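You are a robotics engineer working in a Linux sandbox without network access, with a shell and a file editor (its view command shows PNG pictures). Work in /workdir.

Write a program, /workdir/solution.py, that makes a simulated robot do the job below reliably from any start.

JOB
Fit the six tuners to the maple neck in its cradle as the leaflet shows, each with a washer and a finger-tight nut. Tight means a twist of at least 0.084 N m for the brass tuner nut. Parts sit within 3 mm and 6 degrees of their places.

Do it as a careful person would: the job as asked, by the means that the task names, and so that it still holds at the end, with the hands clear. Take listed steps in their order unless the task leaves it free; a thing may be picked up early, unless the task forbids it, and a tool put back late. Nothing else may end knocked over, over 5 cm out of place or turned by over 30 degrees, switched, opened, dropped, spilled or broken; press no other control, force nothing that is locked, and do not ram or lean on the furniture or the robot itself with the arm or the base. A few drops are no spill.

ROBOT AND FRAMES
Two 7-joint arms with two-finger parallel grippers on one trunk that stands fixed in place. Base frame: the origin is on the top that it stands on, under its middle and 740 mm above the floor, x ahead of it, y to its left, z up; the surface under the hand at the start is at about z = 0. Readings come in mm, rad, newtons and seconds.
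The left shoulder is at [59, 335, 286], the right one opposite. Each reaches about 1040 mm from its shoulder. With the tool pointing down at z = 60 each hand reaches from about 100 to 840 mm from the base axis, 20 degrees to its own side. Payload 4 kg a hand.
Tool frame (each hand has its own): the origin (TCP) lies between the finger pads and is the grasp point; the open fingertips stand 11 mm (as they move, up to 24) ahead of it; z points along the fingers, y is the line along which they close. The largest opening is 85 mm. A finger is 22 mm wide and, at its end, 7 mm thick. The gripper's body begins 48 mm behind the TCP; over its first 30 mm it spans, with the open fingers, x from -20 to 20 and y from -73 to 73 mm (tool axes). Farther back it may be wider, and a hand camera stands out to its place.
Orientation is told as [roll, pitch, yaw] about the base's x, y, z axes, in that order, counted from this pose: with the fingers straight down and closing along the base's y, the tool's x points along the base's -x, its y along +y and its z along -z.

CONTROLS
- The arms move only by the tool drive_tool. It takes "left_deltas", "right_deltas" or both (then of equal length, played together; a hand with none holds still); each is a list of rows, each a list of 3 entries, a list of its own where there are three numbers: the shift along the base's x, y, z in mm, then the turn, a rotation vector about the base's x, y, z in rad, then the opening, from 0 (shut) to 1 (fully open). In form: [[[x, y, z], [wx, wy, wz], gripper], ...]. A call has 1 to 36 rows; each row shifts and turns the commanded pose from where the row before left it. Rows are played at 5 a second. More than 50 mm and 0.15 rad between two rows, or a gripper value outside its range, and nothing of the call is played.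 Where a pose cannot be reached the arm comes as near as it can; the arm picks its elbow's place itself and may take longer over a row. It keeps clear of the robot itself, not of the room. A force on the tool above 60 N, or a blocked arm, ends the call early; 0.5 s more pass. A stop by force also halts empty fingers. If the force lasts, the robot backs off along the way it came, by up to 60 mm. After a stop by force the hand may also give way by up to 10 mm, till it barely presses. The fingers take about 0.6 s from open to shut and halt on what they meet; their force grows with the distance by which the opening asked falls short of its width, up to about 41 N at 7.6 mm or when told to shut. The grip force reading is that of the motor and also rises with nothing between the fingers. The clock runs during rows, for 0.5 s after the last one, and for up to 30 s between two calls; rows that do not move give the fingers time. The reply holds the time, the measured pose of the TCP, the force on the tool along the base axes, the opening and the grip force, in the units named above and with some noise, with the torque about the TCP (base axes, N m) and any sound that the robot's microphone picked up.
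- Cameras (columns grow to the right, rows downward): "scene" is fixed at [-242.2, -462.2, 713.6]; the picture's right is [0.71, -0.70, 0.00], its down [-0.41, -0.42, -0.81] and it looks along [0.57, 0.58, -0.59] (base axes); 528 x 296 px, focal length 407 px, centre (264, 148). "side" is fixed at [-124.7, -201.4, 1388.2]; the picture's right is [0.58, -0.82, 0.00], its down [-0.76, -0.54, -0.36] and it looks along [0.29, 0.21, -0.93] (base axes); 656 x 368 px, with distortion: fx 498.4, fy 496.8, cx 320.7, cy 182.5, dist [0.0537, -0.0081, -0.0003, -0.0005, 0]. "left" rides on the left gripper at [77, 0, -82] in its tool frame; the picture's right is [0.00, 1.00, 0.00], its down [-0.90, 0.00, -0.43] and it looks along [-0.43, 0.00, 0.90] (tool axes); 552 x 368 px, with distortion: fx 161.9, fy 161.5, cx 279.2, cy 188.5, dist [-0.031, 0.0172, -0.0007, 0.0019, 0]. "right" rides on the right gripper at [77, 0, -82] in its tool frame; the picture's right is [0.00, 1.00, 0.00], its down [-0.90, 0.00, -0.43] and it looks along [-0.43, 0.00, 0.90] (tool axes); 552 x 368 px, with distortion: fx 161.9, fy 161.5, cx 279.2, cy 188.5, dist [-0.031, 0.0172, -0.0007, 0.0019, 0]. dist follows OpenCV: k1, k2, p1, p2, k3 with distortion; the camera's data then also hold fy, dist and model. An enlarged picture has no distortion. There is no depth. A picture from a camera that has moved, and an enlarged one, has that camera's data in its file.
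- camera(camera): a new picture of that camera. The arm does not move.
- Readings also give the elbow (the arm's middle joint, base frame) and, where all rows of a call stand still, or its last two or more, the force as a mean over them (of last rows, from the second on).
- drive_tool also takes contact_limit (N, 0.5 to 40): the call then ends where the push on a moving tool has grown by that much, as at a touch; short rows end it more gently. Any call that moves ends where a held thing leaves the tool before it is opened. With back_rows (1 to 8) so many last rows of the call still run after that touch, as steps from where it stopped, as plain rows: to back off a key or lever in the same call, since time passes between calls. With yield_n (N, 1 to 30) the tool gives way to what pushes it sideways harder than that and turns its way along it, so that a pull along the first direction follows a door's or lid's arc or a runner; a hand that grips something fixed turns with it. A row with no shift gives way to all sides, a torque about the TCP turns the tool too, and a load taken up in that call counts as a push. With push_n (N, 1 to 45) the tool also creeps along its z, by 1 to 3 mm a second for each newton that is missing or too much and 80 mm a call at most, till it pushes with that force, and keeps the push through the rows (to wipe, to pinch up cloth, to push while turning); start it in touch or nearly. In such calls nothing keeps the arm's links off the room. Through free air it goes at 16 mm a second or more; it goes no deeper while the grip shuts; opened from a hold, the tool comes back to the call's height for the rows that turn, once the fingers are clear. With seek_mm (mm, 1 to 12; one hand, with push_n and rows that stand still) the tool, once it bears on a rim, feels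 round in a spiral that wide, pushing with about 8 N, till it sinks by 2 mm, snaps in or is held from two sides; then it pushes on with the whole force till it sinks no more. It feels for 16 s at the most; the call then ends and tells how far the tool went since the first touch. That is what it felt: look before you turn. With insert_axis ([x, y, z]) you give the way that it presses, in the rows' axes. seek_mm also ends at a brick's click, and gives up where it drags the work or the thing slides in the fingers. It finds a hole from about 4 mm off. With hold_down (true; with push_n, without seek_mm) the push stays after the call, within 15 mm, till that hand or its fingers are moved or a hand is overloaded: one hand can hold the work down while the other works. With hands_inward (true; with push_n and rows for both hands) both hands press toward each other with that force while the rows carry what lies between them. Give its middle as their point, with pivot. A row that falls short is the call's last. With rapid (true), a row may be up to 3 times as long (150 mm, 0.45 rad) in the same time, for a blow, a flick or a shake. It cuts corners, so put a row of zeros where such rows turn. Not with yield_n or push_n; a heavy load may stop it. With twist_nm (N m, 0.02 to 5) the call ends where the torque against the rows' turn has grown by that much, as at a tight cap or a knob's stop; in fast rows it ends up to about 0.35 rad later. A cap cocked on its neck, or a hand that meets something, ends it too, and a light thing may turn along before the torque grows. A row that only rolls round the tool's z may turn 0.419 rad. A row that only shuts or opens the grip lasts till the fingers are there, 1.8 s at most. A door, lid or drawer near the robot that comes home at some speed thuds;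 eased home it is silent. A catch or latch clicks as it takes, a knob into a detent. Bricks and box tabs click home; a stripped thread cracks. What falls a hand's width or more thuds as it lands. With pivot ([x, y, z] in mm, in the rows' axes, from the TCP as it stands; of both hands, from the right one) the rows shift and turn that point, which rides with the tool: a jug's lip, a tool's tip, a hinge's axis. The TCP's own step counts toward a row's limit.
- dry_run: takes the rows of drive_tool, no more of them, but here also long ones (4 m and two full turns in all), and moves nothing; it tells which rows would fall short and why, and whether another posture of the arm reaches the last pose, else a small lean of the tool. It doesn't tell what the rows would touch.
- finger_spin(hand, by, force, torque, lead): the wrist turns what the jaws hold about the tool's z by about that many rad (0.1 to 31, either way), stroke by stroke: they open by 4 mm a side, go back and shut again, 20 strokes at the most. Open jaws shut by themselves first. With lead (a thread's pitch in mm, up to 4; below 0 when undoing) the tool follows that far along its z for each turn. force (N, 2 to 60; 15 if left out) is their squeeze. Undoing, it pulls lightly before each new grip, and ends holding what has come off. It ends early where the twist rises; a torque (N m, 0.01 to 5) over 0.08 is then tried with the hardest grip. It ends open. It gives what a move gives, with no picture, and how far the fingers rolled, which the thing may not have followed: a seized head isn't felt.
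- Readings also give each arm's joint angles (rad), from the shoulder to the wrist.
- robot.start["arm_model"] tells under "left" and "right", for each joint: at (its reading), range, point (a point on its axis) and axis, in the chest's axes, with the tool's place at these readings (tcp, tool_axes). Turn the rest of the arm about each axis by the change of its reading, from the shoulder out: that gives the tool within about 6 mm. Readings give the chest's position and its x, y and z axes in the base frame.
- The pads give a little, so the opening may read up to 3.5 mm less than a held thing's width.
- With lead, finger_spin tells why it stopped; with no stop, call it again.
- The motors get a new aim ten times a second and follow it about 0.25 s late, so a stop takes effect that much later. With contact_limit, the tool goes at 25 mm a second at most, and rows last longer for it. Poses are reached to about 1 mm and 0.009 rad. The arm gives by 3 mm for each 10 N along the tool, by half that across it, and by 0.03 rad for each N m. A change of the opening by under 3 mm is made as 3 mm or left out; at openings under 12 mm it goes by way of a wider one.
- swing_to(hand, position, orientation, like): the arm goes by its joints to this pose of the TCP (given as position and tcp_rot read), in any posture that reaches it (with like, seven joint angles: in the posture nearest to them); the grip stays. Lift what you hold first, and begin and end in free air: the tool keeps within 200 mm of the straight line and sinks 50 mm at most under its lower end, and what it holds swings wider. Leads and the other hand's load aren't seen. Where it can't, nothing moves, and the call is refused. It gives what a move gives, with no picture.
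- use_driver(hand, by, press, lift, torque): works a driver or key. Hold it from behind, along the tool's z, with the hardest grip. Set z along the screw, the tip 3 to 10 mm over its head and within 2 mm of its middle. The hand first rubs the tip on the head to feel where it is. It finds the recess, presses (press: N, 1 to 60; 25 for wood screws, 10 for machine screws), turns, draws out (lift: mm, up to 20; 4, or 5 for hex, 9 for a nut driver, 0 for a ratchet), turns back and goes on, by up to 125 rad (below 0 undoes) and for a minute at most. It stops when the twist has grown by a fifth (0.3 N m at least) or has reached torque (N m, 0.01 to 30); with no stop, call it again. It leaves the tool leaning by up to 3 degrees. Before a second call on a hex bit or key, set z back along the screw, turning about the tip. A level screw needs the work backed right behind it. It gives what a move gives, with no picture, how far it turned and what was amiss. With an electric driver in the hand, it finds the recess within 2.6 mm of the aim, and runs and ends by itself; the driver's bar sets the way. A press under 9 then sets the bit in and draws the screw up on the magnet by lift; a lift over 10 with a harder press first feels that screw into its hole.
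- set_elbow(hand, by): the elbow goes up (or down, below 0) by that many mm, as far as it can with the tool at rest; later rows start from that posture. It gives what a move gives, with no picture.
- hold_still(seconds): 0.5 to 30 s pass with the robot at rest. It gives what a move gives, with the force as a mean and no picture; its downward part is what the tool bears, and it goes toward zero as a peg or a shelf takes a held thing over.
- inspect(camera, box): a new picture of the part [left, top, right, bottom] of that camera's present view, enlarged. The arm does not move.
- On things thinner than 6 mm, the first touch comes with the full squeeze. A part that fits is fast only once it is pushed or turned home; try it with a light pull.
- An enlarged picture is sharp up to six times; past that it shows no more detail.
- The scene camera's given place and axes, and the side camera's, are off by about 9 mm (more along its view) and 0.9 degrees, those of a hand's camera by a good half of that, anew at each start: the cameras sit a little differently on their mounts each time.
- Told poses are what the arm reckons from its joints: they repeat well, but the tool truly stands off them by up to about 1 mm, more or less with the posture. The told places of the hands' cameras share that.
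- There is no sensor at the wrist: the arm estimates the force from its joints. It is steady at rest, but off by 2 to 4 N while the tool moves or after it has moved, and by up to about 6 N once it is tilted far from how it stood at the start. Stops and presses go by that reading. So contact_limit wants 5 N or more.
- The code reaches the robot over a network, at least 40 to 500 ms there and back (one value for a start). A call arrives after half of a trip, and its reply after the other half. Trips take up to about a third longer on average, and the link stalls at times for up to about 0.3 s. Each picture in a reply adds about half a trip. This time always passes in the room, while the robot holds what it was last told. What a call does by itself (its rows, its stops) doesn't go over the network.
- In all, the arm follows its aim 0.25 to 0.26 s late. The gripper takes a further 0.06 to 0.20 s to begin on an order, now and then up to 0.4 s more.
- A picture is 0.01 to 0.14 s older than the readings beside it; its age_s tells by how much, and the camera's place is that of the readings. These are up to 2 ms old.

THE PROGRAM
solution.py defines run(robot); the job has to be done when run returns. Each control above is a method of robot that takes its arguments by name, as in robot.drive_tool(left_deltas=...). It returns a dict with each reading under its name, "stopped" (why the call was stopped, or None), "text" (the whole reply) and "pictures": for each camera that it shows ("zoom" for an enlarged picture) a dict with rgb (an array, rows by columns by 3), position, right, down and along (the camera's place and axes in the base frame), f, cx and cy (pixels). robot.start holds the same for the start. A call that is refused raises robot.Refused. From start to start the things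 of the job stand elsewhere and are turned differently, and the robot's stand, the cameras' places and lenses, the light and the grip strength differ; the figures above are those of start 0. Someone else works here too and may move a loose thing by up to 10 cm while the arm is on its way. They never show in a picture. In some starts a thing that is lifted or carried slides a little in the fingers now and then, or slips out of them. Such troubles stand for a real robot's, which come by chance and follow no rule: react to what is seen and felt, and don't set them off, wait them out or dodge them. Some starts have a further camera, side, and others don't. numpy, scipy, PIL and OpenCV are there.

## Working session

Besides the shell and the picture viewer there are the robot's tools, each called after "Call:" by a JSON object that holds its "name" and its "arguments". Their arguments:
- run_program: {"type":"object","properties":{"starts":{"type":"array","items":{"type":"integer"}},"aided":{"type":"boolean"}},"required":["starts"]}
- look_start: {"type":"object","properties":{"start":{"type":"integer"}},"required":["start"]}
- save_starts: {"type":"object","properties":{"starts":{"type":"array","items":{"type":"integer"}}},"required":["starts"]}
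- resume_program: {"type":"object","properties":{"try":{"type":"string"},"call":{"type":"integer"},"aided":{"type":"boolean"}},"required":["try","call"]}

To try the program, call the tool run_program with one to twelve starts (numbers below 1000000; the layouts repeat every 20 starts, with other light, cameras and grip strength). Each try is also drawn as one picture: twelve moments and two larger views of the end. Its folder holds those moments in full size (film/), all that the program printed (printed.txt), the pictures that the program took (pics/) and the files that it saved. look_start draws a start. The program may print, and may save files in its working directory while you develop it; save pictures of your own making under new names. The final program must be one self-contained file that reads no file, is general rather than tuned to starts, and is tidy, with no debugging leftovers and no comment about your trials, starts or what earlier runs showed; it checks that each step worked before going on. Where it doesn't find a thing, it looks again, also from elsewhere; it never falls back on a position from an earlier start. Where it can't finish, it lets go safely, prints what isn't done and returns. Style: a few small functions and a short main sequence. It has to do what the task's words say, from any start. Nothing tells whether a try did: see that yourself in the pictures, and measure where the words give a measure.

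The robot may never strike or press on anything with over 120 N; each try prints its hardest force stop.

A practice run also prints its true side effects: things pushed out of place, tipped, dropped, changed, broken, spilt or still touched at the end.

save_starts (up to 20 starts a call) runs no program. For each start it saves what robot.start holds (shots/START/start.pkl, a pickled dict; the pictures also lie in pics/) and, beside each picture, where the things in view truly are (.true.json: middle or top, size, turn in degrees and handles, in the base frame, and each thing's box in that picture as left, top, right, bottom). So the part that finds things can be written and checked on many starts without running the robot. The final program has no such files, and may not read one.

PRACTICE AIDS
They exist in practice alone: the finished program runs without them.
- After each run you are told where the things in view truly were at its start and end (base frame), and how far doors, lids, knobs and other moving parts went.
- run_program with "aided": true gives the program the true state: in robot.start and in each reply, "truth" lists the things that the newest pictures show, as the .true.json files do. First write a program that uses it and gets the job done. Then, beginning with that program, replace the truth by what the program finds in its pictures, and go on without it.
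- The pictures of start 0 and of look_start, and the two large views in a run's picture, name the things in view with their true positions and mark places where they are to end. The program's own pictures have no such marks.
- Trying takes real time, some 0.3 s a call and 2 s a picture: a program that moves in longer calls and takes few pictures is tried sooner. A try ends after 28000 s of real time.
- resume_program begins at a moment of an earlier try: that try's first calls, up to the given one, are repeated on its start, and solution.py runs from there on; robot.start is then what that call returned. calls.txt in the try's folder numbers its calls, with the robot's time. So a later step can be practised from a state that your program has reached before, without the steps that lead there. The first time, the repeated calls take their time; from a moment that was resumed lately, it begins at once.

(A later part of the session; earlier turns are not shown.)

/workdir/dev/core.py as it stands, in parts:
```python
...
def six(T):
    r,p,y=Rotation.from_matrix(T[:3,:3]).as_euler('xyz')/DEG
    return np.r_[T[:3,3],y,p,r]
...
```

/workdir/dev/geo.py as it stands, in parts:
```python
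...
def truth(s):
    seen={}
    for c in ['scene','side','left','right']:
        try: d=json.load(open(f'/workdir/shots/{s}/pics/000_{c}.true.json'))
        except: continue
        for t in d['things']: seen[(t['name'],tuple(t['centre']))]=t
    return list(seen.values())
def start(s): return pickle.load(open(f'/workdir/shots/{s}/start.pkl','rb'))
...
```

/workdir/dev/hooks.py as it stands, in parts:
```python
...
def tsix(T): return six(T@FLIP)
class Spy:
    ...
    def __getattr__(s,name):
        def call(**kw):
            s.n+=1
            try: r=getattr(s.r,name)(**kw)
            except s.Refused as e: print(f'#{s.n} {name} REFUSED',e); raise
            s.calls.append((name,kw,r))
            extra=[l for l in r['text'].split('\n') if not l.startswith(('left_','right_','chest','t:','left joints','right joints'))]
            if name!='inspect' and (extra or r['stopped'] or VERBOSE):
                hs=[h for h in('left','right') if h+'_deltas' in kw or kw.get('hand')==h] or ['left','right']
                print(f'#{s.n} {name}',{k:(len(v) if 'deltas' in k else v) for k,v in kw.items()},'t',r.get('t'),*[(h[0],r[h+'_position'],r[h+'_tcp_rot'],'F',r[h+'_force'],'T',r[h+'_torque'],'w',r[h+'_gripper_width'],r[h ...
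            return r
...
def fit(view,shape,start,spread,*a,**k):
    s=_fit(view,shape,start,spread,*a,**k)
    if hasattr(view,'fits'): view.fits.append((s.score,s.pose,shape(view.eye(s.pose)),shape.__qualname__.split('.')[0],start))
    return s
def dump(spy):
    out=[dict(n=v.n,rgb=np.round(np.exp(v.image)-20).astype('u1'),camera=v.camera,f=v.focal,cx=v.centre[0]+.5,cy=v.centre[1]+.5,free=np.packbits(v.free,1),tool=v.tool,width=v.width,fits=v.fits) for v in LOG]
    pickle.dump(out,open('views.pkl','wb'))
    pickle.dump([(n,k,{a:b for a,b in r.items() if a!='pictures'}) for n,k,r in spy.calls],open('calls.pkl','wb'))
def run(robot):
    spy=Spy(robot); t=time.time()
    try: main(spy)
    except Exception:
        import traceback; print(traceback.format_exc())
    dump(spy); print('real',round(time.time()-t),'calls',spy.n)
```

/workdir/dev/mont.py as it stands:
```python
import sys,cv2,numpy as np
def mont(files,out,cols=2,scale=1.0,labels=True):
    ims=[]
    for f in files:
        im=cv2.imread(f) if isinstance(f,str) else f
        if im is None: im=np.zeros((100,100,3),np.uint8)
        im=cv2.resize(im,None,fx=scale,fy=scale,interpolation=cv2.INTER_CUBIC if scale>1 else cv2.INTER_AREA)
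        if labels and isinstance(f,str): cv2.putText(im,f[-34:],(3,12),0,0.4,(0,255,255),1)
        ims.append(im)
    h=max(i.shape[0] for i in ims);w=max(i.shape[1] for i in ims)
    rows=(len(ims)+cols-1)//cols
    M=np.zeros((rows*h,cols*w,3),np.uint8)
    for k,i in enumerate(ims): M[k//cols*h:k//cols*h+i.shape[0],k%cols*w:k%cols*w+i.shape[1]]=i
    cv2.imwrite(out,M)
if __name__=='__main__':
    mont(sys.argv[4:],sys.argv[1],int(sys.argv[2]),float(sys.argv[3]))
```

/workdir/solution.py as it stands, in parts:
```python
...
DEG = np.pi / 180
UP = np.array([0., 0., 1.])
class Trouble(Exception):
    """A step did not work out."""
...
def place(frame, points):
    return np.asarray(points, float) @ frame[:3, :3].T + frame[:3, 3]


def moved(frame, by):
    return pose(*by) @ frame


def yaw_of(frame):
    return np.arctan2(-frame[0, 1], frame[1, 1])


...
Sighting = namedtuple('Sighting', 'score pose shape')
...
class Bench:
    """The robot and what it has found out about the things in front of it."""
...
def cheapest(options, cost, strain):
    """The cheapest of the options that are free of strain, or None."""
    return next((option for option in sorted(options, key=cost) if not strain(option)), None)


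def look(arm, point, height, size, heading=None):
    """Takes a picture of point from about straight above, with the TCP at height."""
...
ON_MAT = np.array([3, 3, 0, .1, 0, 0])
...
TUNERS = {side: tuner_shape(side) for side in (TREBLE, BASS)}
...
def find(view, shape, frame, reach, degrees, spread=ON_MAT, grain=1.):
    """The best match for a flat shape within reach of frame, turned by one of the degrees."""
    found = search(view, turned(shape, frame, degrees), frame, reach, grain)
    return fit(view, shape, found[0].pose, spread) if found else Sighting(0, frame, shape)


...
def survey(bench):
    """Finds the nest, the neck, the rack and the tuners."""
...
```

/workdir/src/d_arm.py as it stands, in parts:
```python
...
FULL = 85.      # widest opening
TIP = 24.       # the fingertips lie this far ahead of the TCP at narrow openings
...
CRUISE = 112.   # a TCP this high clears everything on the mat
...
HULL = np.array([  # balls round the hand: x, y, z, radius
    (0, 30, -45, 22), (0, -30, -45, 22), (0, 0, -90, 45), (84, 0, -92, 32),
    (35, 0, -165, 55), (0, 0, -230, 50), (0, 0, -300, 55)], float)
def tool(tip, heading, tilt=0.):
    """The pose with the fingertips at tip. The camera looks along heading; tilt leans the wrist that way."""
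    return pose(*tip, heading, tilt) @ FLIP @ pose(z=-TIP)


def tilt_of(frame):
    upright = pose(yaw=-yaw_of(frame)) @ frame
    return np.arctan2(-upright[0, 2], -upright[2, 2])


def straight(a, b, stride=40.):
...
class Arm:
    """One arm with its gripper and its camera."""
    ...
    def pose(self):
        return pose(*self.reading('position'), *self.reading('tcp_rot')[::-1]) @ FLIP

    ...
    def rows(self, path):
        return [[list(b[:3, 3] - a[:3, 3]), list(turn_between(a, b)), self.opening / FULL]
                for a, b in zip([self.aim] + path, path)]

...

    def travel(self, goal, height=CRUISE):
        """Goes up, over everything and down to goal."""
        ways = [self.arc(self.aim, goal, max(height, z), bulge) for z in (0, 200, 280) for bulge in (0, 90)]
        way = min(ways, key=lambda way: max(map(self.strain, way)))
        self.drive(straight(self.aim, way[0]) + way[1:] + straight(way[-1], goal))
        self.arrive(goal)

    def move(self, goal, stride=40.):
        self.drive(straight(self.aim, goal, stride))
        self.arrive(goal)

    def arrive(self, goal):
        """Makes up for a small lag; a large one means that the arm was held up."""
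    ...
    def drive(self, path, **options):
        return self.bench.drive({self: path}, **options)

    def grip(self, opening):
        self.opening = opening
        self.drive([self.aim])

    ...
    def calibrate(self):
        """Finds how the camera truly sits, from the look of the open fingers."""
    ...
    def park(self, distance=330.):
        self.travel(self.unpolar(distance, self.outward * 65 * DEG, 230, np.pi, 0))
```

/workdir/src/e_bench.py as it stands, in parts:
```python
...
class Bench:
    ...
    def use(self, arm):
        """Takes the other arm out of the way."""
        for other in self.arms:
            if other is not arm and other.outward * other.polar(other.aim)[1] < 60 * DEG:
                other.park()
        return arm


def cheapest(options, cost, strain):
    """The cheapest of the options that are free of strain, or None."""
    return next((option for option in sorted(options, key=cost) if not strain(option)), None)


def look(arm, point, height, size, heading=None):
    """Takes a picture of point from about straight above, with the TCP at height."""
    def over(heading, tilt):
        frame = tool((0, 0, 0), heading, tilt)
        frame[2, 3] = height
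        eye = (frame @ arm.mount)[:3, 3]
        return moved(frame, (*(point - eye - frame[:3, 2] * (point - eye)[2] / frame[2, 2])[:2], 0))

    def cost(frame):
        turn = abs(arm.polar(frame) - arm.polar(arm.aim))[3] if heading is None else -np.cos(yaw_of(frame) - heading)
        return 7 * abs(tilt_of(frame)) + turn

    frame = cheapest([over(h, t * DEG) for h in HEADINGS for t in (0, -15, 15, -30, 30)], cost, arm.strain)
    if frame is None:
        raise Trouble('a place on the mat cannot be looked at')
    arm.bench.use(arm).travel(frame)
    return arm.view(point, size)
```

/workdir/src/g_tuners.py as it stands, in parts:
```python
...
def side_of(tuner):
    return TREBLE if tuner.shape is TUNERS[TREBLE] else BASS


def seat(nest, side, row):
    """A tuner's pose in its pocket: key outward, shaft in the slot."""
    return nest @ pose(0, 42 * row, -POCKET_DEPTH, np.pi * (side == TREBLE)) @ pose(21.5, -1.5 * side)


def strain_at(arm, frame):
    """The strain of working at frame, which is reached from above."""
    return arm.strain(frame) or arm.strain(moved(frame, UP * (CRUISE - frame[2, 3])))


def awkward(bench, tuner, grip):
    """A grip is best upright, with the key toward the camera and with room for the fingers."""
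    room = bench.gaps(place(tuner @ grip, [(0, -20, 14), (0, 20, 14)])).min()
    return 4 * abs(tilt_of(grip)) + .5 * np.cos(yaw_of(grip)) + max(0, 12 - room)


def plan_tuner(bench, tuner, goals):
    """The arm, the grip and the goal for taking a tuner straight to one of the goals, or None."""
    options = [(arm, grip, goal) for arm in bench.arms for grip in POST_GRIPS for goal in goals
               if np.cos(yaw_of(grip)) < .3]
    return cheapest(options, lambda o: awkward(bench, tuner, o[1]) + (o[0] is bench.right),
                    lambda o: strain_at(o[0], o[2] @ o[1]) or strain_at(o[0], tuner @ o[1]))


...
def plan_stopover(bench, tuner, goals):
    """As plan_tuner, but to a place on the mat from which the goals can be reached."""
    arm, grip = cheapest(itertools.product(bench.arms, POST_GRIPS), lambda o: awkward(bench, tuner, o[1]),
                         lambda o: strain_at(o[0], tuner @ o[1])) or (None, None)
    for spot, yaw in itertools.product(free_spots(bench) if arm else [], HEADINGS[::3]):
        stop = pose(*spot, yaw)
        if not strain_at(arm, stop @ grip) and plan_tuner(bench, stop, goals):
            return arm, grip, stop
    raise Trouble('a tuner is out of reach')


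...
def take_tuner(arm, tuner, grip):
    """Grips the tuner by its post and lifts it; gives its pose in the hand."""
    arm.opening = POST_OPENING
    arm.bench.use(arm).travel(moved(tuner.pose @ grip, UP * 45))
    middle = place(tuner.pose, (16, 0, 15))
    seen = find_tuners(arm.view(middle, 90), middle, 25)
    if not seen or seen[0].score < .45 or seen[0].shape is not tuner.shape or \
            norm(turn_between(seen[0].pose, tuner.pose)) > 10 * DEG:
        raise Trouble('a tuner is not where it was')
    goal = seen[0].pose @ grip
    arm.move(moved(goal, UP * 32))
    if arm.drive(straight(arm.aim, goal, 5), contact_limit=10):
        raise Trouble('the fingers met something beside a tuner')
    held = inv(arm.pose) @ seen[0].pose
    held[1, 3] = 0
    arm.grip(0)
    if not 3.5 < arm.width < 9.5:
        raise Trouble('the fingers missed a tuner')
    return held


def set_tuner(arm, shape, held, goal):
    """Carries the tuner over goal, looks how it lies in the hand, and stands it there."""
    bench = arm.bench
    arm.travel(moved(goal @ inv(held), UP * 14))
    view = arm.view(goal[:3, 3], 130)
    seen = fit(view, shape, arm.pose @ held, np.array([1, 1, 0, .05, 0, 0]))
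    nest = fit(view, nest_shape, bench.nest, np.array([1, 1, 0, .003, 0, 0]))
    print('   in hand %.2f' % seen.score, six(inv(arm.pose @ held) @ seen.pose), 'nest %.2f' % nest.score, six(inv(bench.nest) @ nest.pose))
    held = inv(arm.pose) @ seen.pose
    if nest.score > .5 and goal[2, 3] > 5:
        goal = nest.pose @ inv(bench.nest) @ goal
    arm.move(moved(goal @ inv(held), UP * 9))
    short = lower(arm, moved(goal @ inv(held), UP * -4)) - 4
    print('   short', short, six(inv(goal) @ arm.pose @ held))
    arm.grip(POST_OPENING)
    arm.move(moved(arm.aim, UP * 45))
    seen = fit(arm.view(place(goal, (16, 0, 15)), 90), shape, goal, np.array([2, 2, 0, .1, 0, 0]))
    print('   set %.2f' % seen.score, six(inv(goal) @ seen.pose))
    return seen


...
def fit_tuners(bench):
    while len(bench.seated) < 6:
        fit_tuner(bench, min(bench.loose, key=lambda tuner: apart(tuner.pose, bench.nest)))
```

```bash
cd /workdir; python3 - <<'E'
import re
p='src/g_tuners.py'; s=open(p).read()
s=s.replace("pose(21.5, -1.5 * side)","pose(22, -1.5 * side)")
s=s.replace("""    print('   short', short, six(inv(goal) @ arm.pose @ held))
""","""    print('   short %.1f' % short, six(inv(goal) @ arm.pose @ held)[:3])
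    if short > 2.5:
        arm.seek(3)
        print('   sought', six(inv(goal) @ arm.pose @ held)[:3])
""")
s=s.replace("np.array([1, 1, 0, .05, 0, 0]))\n    nest","np.array([1, 1, 1, .05, .03, .03]))\n    nest")
s=s.replace("3.5 < arm.width < 9.5","3.5 < arm.width < 11")
open(p,'w').write(s)
p='src/d_arm.py'; s=open(p).read()
s=s.replace('''    def grip(self, opening):''','''    def seek(self, radius, force=8):
        """Feels round for the opening that the held thing has to sink into."""
        self.drive([self.aim], push_n=force, seek_mm=radius, insert_axis=[0, 0, -1])
        self.aim = self.pose

    def grip(self, opening):''')
open(p,'w').write(s)
E
cat > src/h_neck.py <<'E'


# ---------------------------------------------------------------- the neck

NECK_LIFT = 80.  # the headstock's face is this high while the neck is carried
HEAD_GRIPS = [tool((0, y, -6 + 11 * np.sin(tilt * DEG)), -90 * DEG, tilt * DEG)
              for y in range(-110, -201, -30) for tilt in (20, 25, 30, 35)]
HEEL_GRIPS = [tool((0, y, -6 + 11 * abs(np.sin(tilt * DEG))), heading * DEG, tilt * DEG)
              for y in range(-440, -279, 40) for heading in (90, -90) for tilt in (0, 12, -12, 24, -24)]


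def lifted(neck):
    return moved(neck, UP * (NECK_LIFT - neck[2, 3]))


def cradled(nest):
    """The neck's pose in the cradle."""
    return nest @ pose(0, 1.5, 19.5)


def plan_neck(bench):
    """A grip for each hand, with which both can take the neck all the way."""
    stops = [bench.neck, *straight(lifted(bench.neck), lifted(cradled(bench.nest)), 60), cradled(bench.nest)]

    def cost(grips):
        head, heel = grips
        return (heel[1, 3] - 2 * head[1, 3]) / 100 + 2 * abs(tilt_of(head)) + 3 * abs(tilt_of(heel))

    def strain(grips):
        head, heel = (place(grip, HULL[:, :3]) for grip in grips)
        if (norm(head[:, None] - heel, axis=2) - HULL[:, 3:] - HULL[:, 3]).min() < 45:
            return True
        return any(arm.strain(stop @ grip) for stop in stops for arm, grip in zip(bench.arms, grips))

    grips = cheapest(itertools.product(HEAD_GRIPS, HEEL_GRIPS), cost, strain)
    if grips is None:
        raise Trouble('the neck is out of reach')
    return grips


def carry(bench, neck, goal, stride=25., **options):
    """Moves both hands so that the neck between them goes from its pose to goal."""
    way = straight(neck, goal, stride)
    return bench.drive({arm: [step @ inv(neck) @ arm.aim for step in way] for arm in bench.arms}, **options)


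def both_grip(bench, opening):
    for arm in bench.arms:
        arm.opening = opening
    bench.drive({arm: [arm.aim] for arm in bench.arms})


def fit_neck(bench):
    left = bench.left
    view = look(left, place(bench.neck, (0, -120, 0)), 200, 330, 0.)
    seen = find(view, head_shape, bench.neck, 120, range(-30, 31, 3))
    seen = fit(view, neck_shape, seen.pose, ON_MAT)
    print('neck %.2f' % seen.score, six(seen.pose))
    bench.neck = neck = seen.pose
    grips = plan_neck(bench)
    print('grips', tsix(grips[0]), tsix(grips[1]))
    for arm, grip in zip(bench.arms, grips):
        arm.opening = 75.
        arm.travel(moved(neck @ grip, UP * 45))
    seen = fit(left.view(place(neck, (0, -20, 0)), 170), neck_shape, neck, ON_MAT)
    print('neck near %.2f' % seen.score, six(seen.pose))
    neck = seen.pose
    for arm, grip in zip(bench.arms, grips):
        arm.move(moved(neck @ grip, UP * 30))
    bench.drive({arm: straight(moved(neck @ grip, UP * 30), neck @ grip, 5) for arm, grip in zip(bench.arms, grips)}, contact_limit=10)
    both_grip(bench, 0)
    held = inv(left.pose) @ neck
    carry(bench, neck, lifted(neck))
    goal = cradled(bench.nest)
    carry(bench, lifted(neck), lifted(goal) @ pose(100))
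    view = left.view(place(lifted(goal), (50, 0, -20)), 200)
    seen = fit(view, neck_shape, left.pose @ held, np.array([2, 2, 2, .02, .02, .02]))
    nest = fit(view, nest_shape, bench.nest, np.array([1, 1, 0, .003, 0, 0]))
    print('in hand %.2f' % seen.score, six(inv(left.pose @ held) @ seen.pose), 'nest %.2f' % nest.score, six(inv(bench.nest) @ nest.pose))
    held = inv(left.pose) @ seen.pose
    goal = cradled(nest.pose)
    carry(bench, seen.pose, lifted(goal))
    carry(bench, lifted(goal), moved(goal, UP * 24), 2, contact_limit=8)
    view = left.view(place(goal, (0, 0, 24)), 130)
    seen = fit(view, neck_shape, left.pose @ held, np.array([2, 2, 2, .02, .02, .02]))
    print('on posts %.2f' % seen.score, six(inv(goal) @ seen.pose))
    carry(bench, moved(goal, UP * 24), moved(goal, UP * -4), 1.5, contact_limit=12)
    print('down', six(inv(goal) @ left.pose @ held))
    both_grip(bench, 75.)
    bench.drive({arm: straight(arm.aim, moved(arm.aim, UP * 60)) for arm in bench.arms})
    seen = fit(left.view(goal[:3, 3], 130), neck_shape, goal, np.array([2, 2, 2, .02, .02, .02]))
    print('set %.2f' % seen.score, six(inv(goal) @ seen.pose))
    bench.neck = seen.pose
E
cat >> dev/hooks.py <<'E'
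import base64
def save(b,name):
    b.robot.hold_still(seconds=.5)
    st=dict(call=b.robot.n+BASE,nest=b.nest,neck=b.neck,rack=b.rack,seated=b.seated,leaflet=b.leaflet,extra=getattr(b,'extra',None),
        loose=[(t.score,t.pose,side_of(t)) for t in b.loose],
        arms=[dict(side=a.side,shoulder=a.shoulder,mount=a.mount,aim=a.aim,opening=a.opening,outward=a.outward,lens={k:(v.shape if k=='rgb' else v) for k,v in a.lens.items()}) for a in b.arms])
    pickle.dump(st,open(f'state_{name}.pkl','wb')); print('saved',name,'call',st['call'])
BASE=0
def restore(robot):
    global BASE
    st=pickle.loads(base64.b64decode(STATE)); BASE=st['call']
    b=Bench.__new__(Bench); b.robot=robot; b.readings=robot.start
    for k in('nest','neck','rack','seated','leaflet','extra'): setattr(b,k,st[k])
    b.loose=[Sighting(s,p,TUNERS[d]) for s,p,d in st['loose']]
    arms=[]
    for d in st['arms']:
        a=Arm.__new__(Arm); a.__dict__.update(d); a.bench=b; a.lens['rgb']=np.zeros(a.lens['rgb'],'u1'); arms.append(a)
    b.left,b.right=b.arms=tuple(arms)
    return b
E
cat > dev/build.py <<'E'
import glob,sys,base64,pickle
def text(extra=()):
    out=''.join(open(f).read() for f in sorted(glob.glob('/workdir/src/*.py')))
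    for f in extra:
        if f.endswith('.pkl'):
            raw=open(f,'rb').read(); out+='\nSTATE=%r\n'%base64.b64encode(raw); print('resume at call',pickle.loads(raw)['call'])
        else: out+='\n'+open(f).read()
    return out
if __name__=='__main__':
    open('/workdir/solution.py','w').write(text(sys.argv[1:]).rstrip()+'\n')
E
cat > dev/e1.py <<'E'
def main(robot):
    global VERBOSE
    b=Bench(robot)
    for arm in b.arms[::-1]:
        m=arm.mount; arm.park(); print(arm.side,arm.calibrate(),six(inv(m)@arm.mount))
    survey(b)
    print('nest',six(b.nest),'neck',six(b.neck),'rack',six(b.rack))
    fit_tuners(b)
    save(b,'tuners')
    VERBOSE=True
    fit_neck(b)
    VERBOSE=False
    save(b,'neck')
E
python3 dev/build.py dev/hooks.py dev/e1.py; python3 - <<'E' | cut -c1-200
import sys; sys.path.insert(0,'/workdir/dev')
from core import *
import geo
class R: pass
for s in range(20):
    r=R(); r.start=geo.start(s); b=Bench(r)
    n=[t for t in geo.truth(s) if 'neck' in t['name']][0]
    b.neck=pose(n['centre'][0],n['centre'][1],14.5,(n['yaw']+90)*DEG)@pose(0,229)
    out=[]
    for dy in (-10,20,50):
        b.nest=pose(n['centre'][0]-212,b.neck[1,3]+dy,20); b.leaflet=b.neck[0,3]+58,b.nest[1,3]+70
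        try: g=plan_neck(b); out.append([(round(place(x,(0,0,TIP))[1]),round(yaw_of(x)/DEG),round(tilt_of(x)/DEG)) for x in g])
        except Trouble: out.append(None)
    print(s,out)
E
```

```text
0 [[(-110, -90, 20), (-400, 90, 0)], [(-110, -90, 20), (-440, 90, 0)], [(-110, -90, 20), (-440, 90, 0)]]
1 [None, None, None]
2 [None, None, None]
3 [[(-110, -90, 20), (-440, 90, 0)], [(-110, -90, 20), (-440, 90, 0)], [(-110, -90, 20), (-440, 90, 0)]]
4 [None, None, None]
5 [None, [(-110, -90, 20), (-400, 90, 0)], [(-110, -90, 20), (-400, 90, 0)]]
6 [[(-110, -90, 20), (-440, 90, 0)], [(-110, -90, 20), (-440, 90, 0)], [(-110, -90, 20), (-440, 90, 0)]]
7 [[(-110, -90, 20), (-320, 90, -12)], [(-110, -90, 20), (-400, 90, 0)], [(-110, -90, 20), (-440, 90, 0)]]
8 [[(-110, -90, 20), (-400, 90, 0)], [(-110, -90, 20), (-440, 90, 0)], [(-110, -90, 20), (-440, 90, 0)]]
9 [[(-110, -90, 20), (-400, 90, 0)], [(-110, -90, 20), (-400, 90, 0)], [(-110, -90, 20), (-440, 90, 0)]]
10 [None, None, None]
11 [None, None, [(-110, -90, 20), (-400, 90, 0)]]
12 [[(-110, -90, 20), (-440, 90, 0)], [(-110, -90, 20), (-440, 90, 0)], [(-110, -90, 20), (-440, 90, 0)]]
13 [None, None, None]
14 [None, None, None]
15 [[(-110, -90, 20), (-440, 90, 0)], [(-110, -90, 20), (-440, 90, 0)], [(-110, -90, 25), (-440, 90, 0)]]
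16 [None, None, None]
17 [None, None, None]
18 [None, None, None]
19 [None, None, [(-110, -90, 20), (-400, 90, 0)]]
```

```bash
cd /workdir; python3 - <<'E'
p='src/h_neck.py'; s=open(p).read()
a=s.index('HEAD_GRIPS'); b=s.index('def lifted')
s=s[:a]+'''

def neck_grip(y, heading, tilt):
    return tool((0, y, -11 + 11 * abs(np.sin(tilt * DEG))), heading * DEG, tilt * DEG)


HEAD_GRIPS = [neck_grip(-21, -90, tilt) for tilt in range(-15, 16, 5)] + [
    neck_grip(y, -90, tilt) for y in range(-110, -201, -30) for tilt in range(20, 36, 5)]
HEEL_GRIPS = [neck_grip(y, heading, tilt)
              for y in range(-440, -279, 40) for heading in (90, -90) for tilt in range(-24, 25, 12)]


'''+s[b:]
s=s.replace("arm.opening = 75.","arm.opening = FULL").replace("both_grip(bench, 75.)","both_grip(bench, FULL)")
open(p,'w').write(s)
E
cat > dev/t6.py <<'E'
from core import *
import geo
class R: pass
for s in range(20):
    r=R(); r.start=geo.start(s); b=Bench(r)
    n=[t for t in geo.truth(s) if 'neck' in t['name']][0]
    b.neck=pose(n['centre'][0],n['centre'][1],14.5,(n['yaw']+90)*DEG)@pose(0,229)
    out=[]
    for dy in (-10,20,50):
        b.nest=pose(n['centre'][0]-212,b.neck[1,3]+dy,20); b.leaflet=b.neck[0,3]+58,b.nest[1,3]+70
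        try: g=plan_neck(b); out.append([(round(place(x,(0,0,TIP))[1]),round(yaw_of(x)/DEG),round(tilt_of(x)/DEG)) for x in g])
        except Trouble: out.append(None)
    print(s,str(out).replace(' ',''))
E
cd dev; python3 t6.py | cut -c1-200; cd ..; python3 dev/build.py dev/hooks.py dev/e1.py
```

```text
0 [[(-110,-90,20),(-400,90,0)],[(-110,-90,20),(-440,90,0)],[(-110,-90,25),(-440,90,0)]]
1 [[(-21,-90,-5),(-440,90,0)],[(-21,-90,0),(-440,90,0)],[(-21,-90,0),(-440,90,0)]]
2 [[(-21,-90,-15),(-440,-90,0)],[(-21,-90,-10),(-440,-90,0)],[(-21,-90,-5),(-440,-90,0)]]
3 [[(-21,-90,10),(-440,90,0)],[(-110,-90,20),(-440,90,0)],[(-110,-90,20),(-440,90,0)]]
4 [[(-21,-90,0),(-440,90,0)],[(-21,-90,0),(-440,90,0)],[(-21,-90,0),(-440,-90,0)]]
5 [[(-21,-90,0),(-440,90,12)],[(-21,-90,5),(-400,90,0)],[(-21,-90,10),(-400,90,0)]]
6 [[(-110,-90,20),(-440,90,0)],[(-110,-90,20),(-440,90,0)],[(-110,-90,20),(-440,90,0)]]
7 [[(-21,-90,0),(-440,90,12)],[(-21,-90,5),(-400,90,0)],[(-21,-90,10),(-440,90,0)]]
8 [[(-110,-90,20),(-400,90,0)],[(-110,-90,20),(-440,90,0)],[(-110,-90,20),(-440,90,0)]]
9 [[(-21,-90,15),(-400,90,0)],[(-110,-90,20),(-400,90,0)],[(-110,-90,20),(-440,90,0)]]
10 [[(-21,-90,-5),(-440,-90,0)],[(-21,-90,0),(-440,-90,0)],[(-21,-90,0),(-440,-90,0)]]
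11 [[(-21,-90,5),(-400,90,12)],[(-21,-90,10),(-440,90,12)],[(-110,-90,20),(-400,90,0)]]
12 [[(-110,-90,20),(-440,90,0)],[(-110,-90,20),(-440,90,0)],[(-110,-90,20),(-440,90,0)]]
13 [[(-21,-90,-5),(-440,-90,0)],[(-21,-90,0),(-440,-90,0)],[(-21,-90,0),(-440,-90,0)]]
14 [[(-21,-90,0),(-440,-90,0)],[(-21,-90,0),(-440,-90,0)],[(-21,-90,0),(-440,-90,0)]]
15 [[(-110,-90,20),(-440,90,0)],[(-21,-90,-15),(-440,90,0)],[(-21,-90,-10),(-440,90,0)]]
16 [[(-21,-90,-10),(-440,-90,0)],[(-21,-90,-5),(-440,-90,0)],[(-21,-90,0),(-440,-90,0)]]
17 [[(-21,-90,-5),(-440,90,0)],[(-21,-90,0),(-440,90,0)],[(-21,-90,0),(-440,90,0)]]
18 [[(-21,-90,0),(-440,90,0)],[(-21,-90,0),(-440,90,0)],[(-21,-90,0),(-440,90,0)]]
19 [[(-21,-90,5),(-400,90,12)],[(-21,-90,15),(-440,90,12)],[(-110,-90,20),(-400,90,0)]]
```

Call:
{"name": "run_program", "arguments": {"starts": [0,16], "aided": true}}

```text
start 0: the program ran to its end; ended at 153 s after 62 calls; force stops 0; side effects: none; picture: runs/009_start0/film.png
truly, at the start (base frame, mm): fretted maple neck middle [415.0, 75.0, 15.0], turned -89.0 degrees; bass side tuner middle [321.0, 302.0, 22.0], turned -135.0 degrees; tuner washer middle [296.0, 123.0, 21.0], turned -93.0 degrees; bass side tuner middle [321.0, 428.0, 22.0], turned -177.0 degrees; tuner washer middle [294.0, 83.0, 21.0], turned -93.0 degrees; bass side tuner middle [175.0, 526.0, 22.0], turned -33.0 degrees; tuner washer middle [292.0, 43.0, 21.0], turned -93.0 degrees; treble side tuner middle [291.0, 615.0, 22.0], turned -121.0 degrees; tuner washer middle [290.0, 3.0, 21.0], turned -93.0 degrees; treble side tuner middle [264.0, 557.0, 22.0], turned -76.0 degrees; tuner washer middle [288.0, -37.0, 21.0], turned -93.0 degrees; treble side tuner middle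 [129.0, 399.0, 22.0], turned -150.0 degrees; tuner washer middle [286.0, -77.0, 21.0], turned -93.0 degrees; brass tuner nut middle [338.0, 121.0, 23.0], turned -93.0 degrees; brass tuner nut middle [336.0, 81.0, 23.0], turned -93.0 degrees; brass tuner nut middle [334.0, 41.0, 23.0], turned -93.0 degrees
truly, at the end (base frame, mm): fretted maple neck middle [415.0, 75.0, 15.0], turned -89.0 degrees; bass side tuner middle [246.0, 252.0, 36.0], turned -90.0 degrees; tuner washer middle [296.0, 123.0, 21.0], turned -93.0 degrees; bass side tuner middle [321.0, 428.0, 22.0], turned -177.0 degrees; tuner washer middle [294.0, 83.0, 21.0], turned -93.0 degrees; bass side tuner middle [175.0, 526.0, 22.0], turned -33.0 degrees; tuner washer middle [292.0, 43.0, 21.0], turned -93.0 degrees; treble side tuner middle [291.0, 615.0, 22.0], turned -121.0 degrees; tuner washer middle [290.0, 3.0, 21.0], turned -93.0 degrees; treble side tuner middle [264.0, 557.0, 22.0], turned -76.0 degrees; tuner washer middle [288.0, -37.0, 21.0], turned -93.0 degrees; treble side tuner middle [129.0, 399.0, 22.0], turned -150.0 degrees; tuner washer middle [286.0, -77.0, 21.0], turned -93.0 degrees; brass tuner nut middle [338.0, 121.0, 23.0], turned -93.0 degrees; brass tuner nut middle [336.0, 81.0, 23.0], turned -93.0 degrees; brass tuner nut middle [334.0, 41.0, 23.0], turned -93.0 degrees
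right True [ -0.2    4.62 -12.24  -0.03  -0.36   0.41]
left True [ 2.08  3.2   0.4   0.2  -0.22  0.1 ]
nest [206.74 293.68  20.     0.19   0.     0.  ] neck [413.25 305.06  14.5    0.65   0.     0.  ] rack [312.14  21.22  21.6   -3.01   0.     0.  ]
tuner -1 [312.75 317.64   0.   -45.42] right [180.  -0.] [228.87 253.26  14.     0.19]
   in hand 0.71 [ 0.77  0.22  0.06 -0.44 -0.72  0.36] nest 0.61 [-0.03  2.06  0.   -0.07  0.    0.  ]
#58 drive_tool {'right_deltas': 10, 'contact_limit': 6} t 145.1 ('r', [228.4, 255.3, 56.1], [-0.007, -0.023, -3.142], 'F', [0.5, 0.0, 0.3], 'T', [0.14, 0.23, 0.11], 'w', 9.2, 41.0) STOP stopped in row 10 (right hand): the force on the tool changed by as much as was asked; the commanded pose now lies on the row's line, as far along as the tool got ["stopped in row 10 (right hand): the force on the tool changed by as much as was asked; the commanded pose now lies on the row's line, as far along as the tool got"]
   short 0.2 [0.25 0.52 0.25]
   set 0.71 [-0.38  0.16  0.   -0.09  0.    0.  ]
tuner 1 [140.83 383.27   0.   118.88] right [-165.   27.] [ 184.87  253.11   14.   -179.81]
#62 drive_tool {'right_deltas': 20} t 152.6 ('r', [154.1, 376.7, 111.1], [0.0, 0.466, -0.85], 'F', [1.5, 1.0, -0.4], 'T', [0.27, 0.42, -0.08], 'w', 26.3, 0.1)  ['right hand out of reach, approached as far as the arm can: row 19 (row 19: the arm would meet the other arm; short by 7.0 mm and 0.052 rad)']
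Traceback (most recent call last):
  File "solution.py", line 865, in run
    try: main(spy)
         ~~~~^^^^^
  File "solution.py", line 896, in main
    fit_tuners(b)
    ~~~~~~~~~~^^^
  File "solution.py", line 725, in fit_tuners
    fit_tuner(bench, min(bench.loose, key=lambda tuner: apart(tuner.pose, bench.nest)))
    ~~~~~~~~~^^^^^^^^^^^^^^^^^^^^^^^^^^^^^^^^^^^^^^^^^^^^^^^^^^^^^^^^^^^^^^^^^^^^^^^^^^
  File "solution.py", line 713, in fit_tuner
    held = take_tuner(arm, tuner, grip)
  File "solution.py", line 666, in take_tuner
    arm.bench.use(arm).travel(moved(tuner.pose @ grip, UP * 45))
    ~~~~~~~~~~~~~~~~~~~~~~~~~^^^^^^^^^^^^^^^^^^^^^^^^^^^^^^^^^^^
  File "solution.py", line 386, in travel
    self.arrive(goal)
    ~~~~~~~~~~~^^^^^^
  File "solution.py", line 396, in arrive
    raise Trouble(f'the {self.side} hand did not get to its place')
<run_path>.Trouble: the right hand did not get to its place

real 58 calls 62

start 16: the program ran to its end; ended at 130 s after 67 calls; force stops 0; side effects: none; picture: runs/009_start16/film.png
truly, at the start (base frame, mm): fretted maple neck middle [369.0, 312.0, 15.0], turned -90.0 degrees; bass side tuner middle [-19.0, 678.0, 22.0], turned 162.0 degrees; tuner washer middle [252.0, 460.0, 21.0], turned -92.0 degrees; bass side tuner middle [8.0, 598.0, 22.0], turned 57.0 degrees; tuner washer middle [250.0, 420.0, 21.0], turned -92.0 degrees; bass side tuner middle [207.0, 819.0, 22.0], turned -26.0 degrees; tuner washer middle [248.0, 380.0, 21.0], turned -92.0 degrees; treble side tuner middle [272.0, 555.0, 22.0], turned -42.0 degrees; tuner washer middle [247.0, 340.0, 21.0], turned -92.0 degrees; treble side tuner middle [131.0, 773.0, 22.0], turned 60.0 degrees; tuner washer middle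 [245.0, 300.0, 21.0], turned -92.0 degrees; treble side tuner middle [129.0, 917.0, 22.0], turned 148.0 degrees; tuner washer middle [243.0, 260.0, 21.0], turned -92.0 degrees; brass tuner nut middle [294.0, 458.0, 23.0], turned -92.0 degrees; brass tuner nut middle [292.0, 418.0, 23.0], turned -92.0 degrees; brass tuner nut middle [290.0, 378.0, 23.0], turned -92.0 degrees
truly, at the end (base frame, mm): fretted maple neck middle [369.0, 312.0, 15.0], turned -90.0 degrees; bass side tuner middle [-19.0, 678.0, 22.0], turned 162.0 degrees; tuner washer middle [252.0, 460.0, 21.0], turned -92.0 degrees; bass side tuner middle [55.0, 597.0, 22.0], turned 114.0 degrees; tuner washer middle [250.0, 420.0, 21.0], turned -92.0 degrees; bass side tuner middle [207.0, 819.0, 22.0], turned -26.0 degrees; tuner washer middle [248.0, 380.0, 21.0], turned -92.0 degrees; treble side tuner middle [117.0, 593.0, 36.0], turned -89.0 degrees; tuner washer middle [247.0, 340.0, 21.0], turned -92.0 degrees; treble side tuner middle [131.0, 773.0, 22.0], turned 60.0 degrees; tuner washer middle [245.0, 300.0, 21.0], turned -92.0 degrees; treble side tuner middle [129.0, 917.0, 22.0], turned 148.0 degrees; tuner washer middle [243.0, 260.0, 21.0], turned -92.0 degrees; brass tuner nut middle [294.0, 458.0, 23.0], turned -92.0 degrees; brass tuner nut middle [292.0, 418.0, 23.0], turned -92.0 degrees; brass tuner nut middle [290.0, 378.0, 23.0], turned -92.0 degrees
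right True [ 0.48 -5.47 -2.68  0.22  0.28 -0.13]
left True [ 3.88 -2.62 -3.78  0.52  0.25  0.18]
nest [156.41 595.78  20.    -0.33   0.     0.  ] neck [371.33 542.81  14.5   -0.18   0.     0.  ] rack [269.46 356.23  21.6   -2.67   0.     0.  ]
tuner 1 [ 280.26  571.74    0.   -130.6 ] left [-165.    0.] [134.41 597.41  14.   179.67]
   in hand 0.72 [ 0.59  1.05 -0.59 -1.46 -1.21  1.36] nest 0.79 [ 0.36 -0.7   0.    0.18  0.    0.  ]
#58 drive_tool {'left_deltas': 10, 'contact_limit': 6} t 119.2 ('l', [134.8, 596.1, 57.1], [0.018, -0.033, 0.286], 'F', [-1.7, 0.8, 1.1], 'T', [-0.1, -0.51, 0.03], 'w', 8.3, 37.0) STOP stopped in row 9 (left hand): the force on the tool changed by as much as was asked; the commanded pose now lies on the row's line, as far along as the tool got ["stopped in row 9 (left hand): the force on the tool changed by as much as was asked; the commanded pose now lies on the row's line, as far along as the tool got"]
   short 1.0 [0.16 0.69 0.97]
   set 0.66 [ 0.2  -0.3   0.    1.17  0.    0.  ]
tuner -1 [ 20.59 586.77   0.   147.86] left [180.  -0.] [178.17 555.16  14.    -0.33]
#67 drive_tool {'left_deltas': 23} t 130.1 ('l', [48.6, 585.4, 111.3], [0.002, 0.003, -1.002], 'F', [-0.9, 1.3, 1.3], 'T', [-0.28, -0.18, -0.02], 'w', 0.0, 27.6) STOP stopped in row 6 (left hand): the held thing left the tool; the commanded pose is now the measured one ['stopped in row 6 (left hand): the held thing left the tool; the commanded pose is now the measured one']
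Traceback (most recent call last):
  File "solution.py", line 865, in run
    try: main(spy)
         ~~~~^^^^^
  File "solution.py", line 896, in main
    fit_tuners(b)
    ~~~~~~~~~~^^^
  File "solution.py", line 725, in fit_tuners
    fit_tuner(bench, min(bench.loose, key=lambda tuner: apart(tuner.pose, bench.nest)))
    ~~~~~~~~~^^^^^^^^^^^^^^^^^^^^^^^^^^^^^^^^^^^^^^^^^^^^^^^^^^^^^^^^^^^^^^^^^^^^^^^^^^
  File "solution.py", line 715, in fit_tuner
    seen = set_tuner(arm, tuner.shape, held, goal)
  File "solution.py", line 687, in set_tuner
    arm.travel(moved(goal @ inv(held), UP * 14))
    ~~~~~~~~~~^^^^^^^^^^^^^^^^^^^^^^^^^^^^^^^^^^
  File "solution.py", line 386, in travel
    self.arrive(goal)
    ~~~~~~~~~~~^^^^^^
  File "solution.py", line 396, in arrive
    raise Trouble(f'the {self.side} hand did not get to its place')
<run_path>.Trouble: the left hand did not get to its place

real 54 calls 67
```

```bash
cd /workdir
python3 - <<'E'
p='src/d_arm.py'; s=open(p).read()
a=s.index('    def travel('); b=s.index('    def move(')
s=s[:a]+'''    def way(self, start, goal):
        """A way up, over everything and down to goal."""
        arcs = (self.arc(start, goal, height, bulge) for height in (CRUISE, 200, 280) for bulge in (0, 90))
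        arc = min(arcs, key=lambda arc: max(map(self.strain, arc)))
        return straight(start, arc[0]) + arc[1:] + straight(arc[-1], goal)

    def may_reach(self, *stops):
        return not any(self.strain(stop) or self.strain(moved(stop, UP * max(0, CRUISE - stop[2, 3])))
                       for stop in stops)

    def reaches(self, *stops):
        """Whether the hand can travel to these poses in turn; the robot is asked, too."""
        if not self.may_reach(*stops):
            return False
        self.bench.use(self)
        ways = [self.way(a, b)[::-1] for a, b in zip((self.aim, *stops), stops)]
        path = [step for way in ways for step in way[::len(way) * len(ways) // 36 + 1][::-1]]
        try:
            reply = self.bench.robot.dry_run(**{f'{self.side}_deltas': self.rows(path)})
        except self.bench.robot.Refused:
            return False
        return not any('short' in name for name in reply)

    def travel(self, goal):
        self.drive(self.way(self.aim, goal))
        self.arrive(goal)

'''+s[b:]
open(p,'w').write(s)
p='src/e_bench.py'; s=open(p).read()
s=s.replace('''def cheapest(options, cost, strain):
    """The cheapest of the options that are free of strain, or None."""
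    return next((option for option in sorted(options, key=cost) if not strain(option)), None)''','''def cheapest(options, cost, works):
    """The cheapest of the options that work, or None."""
    return next(filter(works, sorted(options, key=cost)), None)''')
s=s.replace("cost, arm.strain)","cost, arm.may_reach)")
open(p,'w').write(s)
p='src/g_tuners.py'; s=open(p).read()
a=s.index('def strain_at'); b=s.index('def awkward')
s=s[:a]+s[b:]
s=s.replace("lambda o: strain_at(o[0], o[2] @ o[1]) or strain_at(o[0], tuner @ o[1]))","lambda o: o[0].reaches(tuner @ o[1], o[2] @ o[1]))")
s=s.replace("lambda o: strain_at(o[0], tuner @ o[1]))","lambda o: o[0].reaches(tuner @ o[1]))")
s=s.replace("not strain_at(arm, stop @ grip) and","arm.reaches(tuner @ grip, stop @ grip) and")
open(p,'w').write(s)
p='src/h_neck.py'; s=open(p).read()
s=s.replace("def strain(grips)","def works(grips)").replace("            return True\n        return any(arm.strain","            return False\n        return not any(arm.strain").replace("cost, strain)","cost, works)")
open(p,'w').write(s)
p='dev/hooks.py'; s=open(p).read()
s=s.replace("""            if name!='inspect' and""","""            if name=='dry_run':
                if 'every row' not in r['text']: print(f'#{s.n} dry',list(r),r['text'][:150])
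            elif name!='inspect' and""")
s=s.replace("""'STOP '+r['stopped'] if r['stopped'] else '',extra)""","""[e.replace('the force on the tool changed by as much as was asked','contact').split('; the commanded')[0] for e in extra])""")
s=s.replace("""(extra or r['stopped'] or VERBOSE)""","""(VERBOSE or any('changed by as much' not in e for e in extra))""")
s=s.replace("print(traceback.format_exc())","print(' | '.join(l.strip().split(', in ')[-1] for l in traceback.format_exc().split('\\n') if l.startswith('  File') or l[:1].strip()))")
open(p,'w').write(s)
E
python3 dev/build.py dev/hooks.py dev/e1.py
```

```text
(no output)
```

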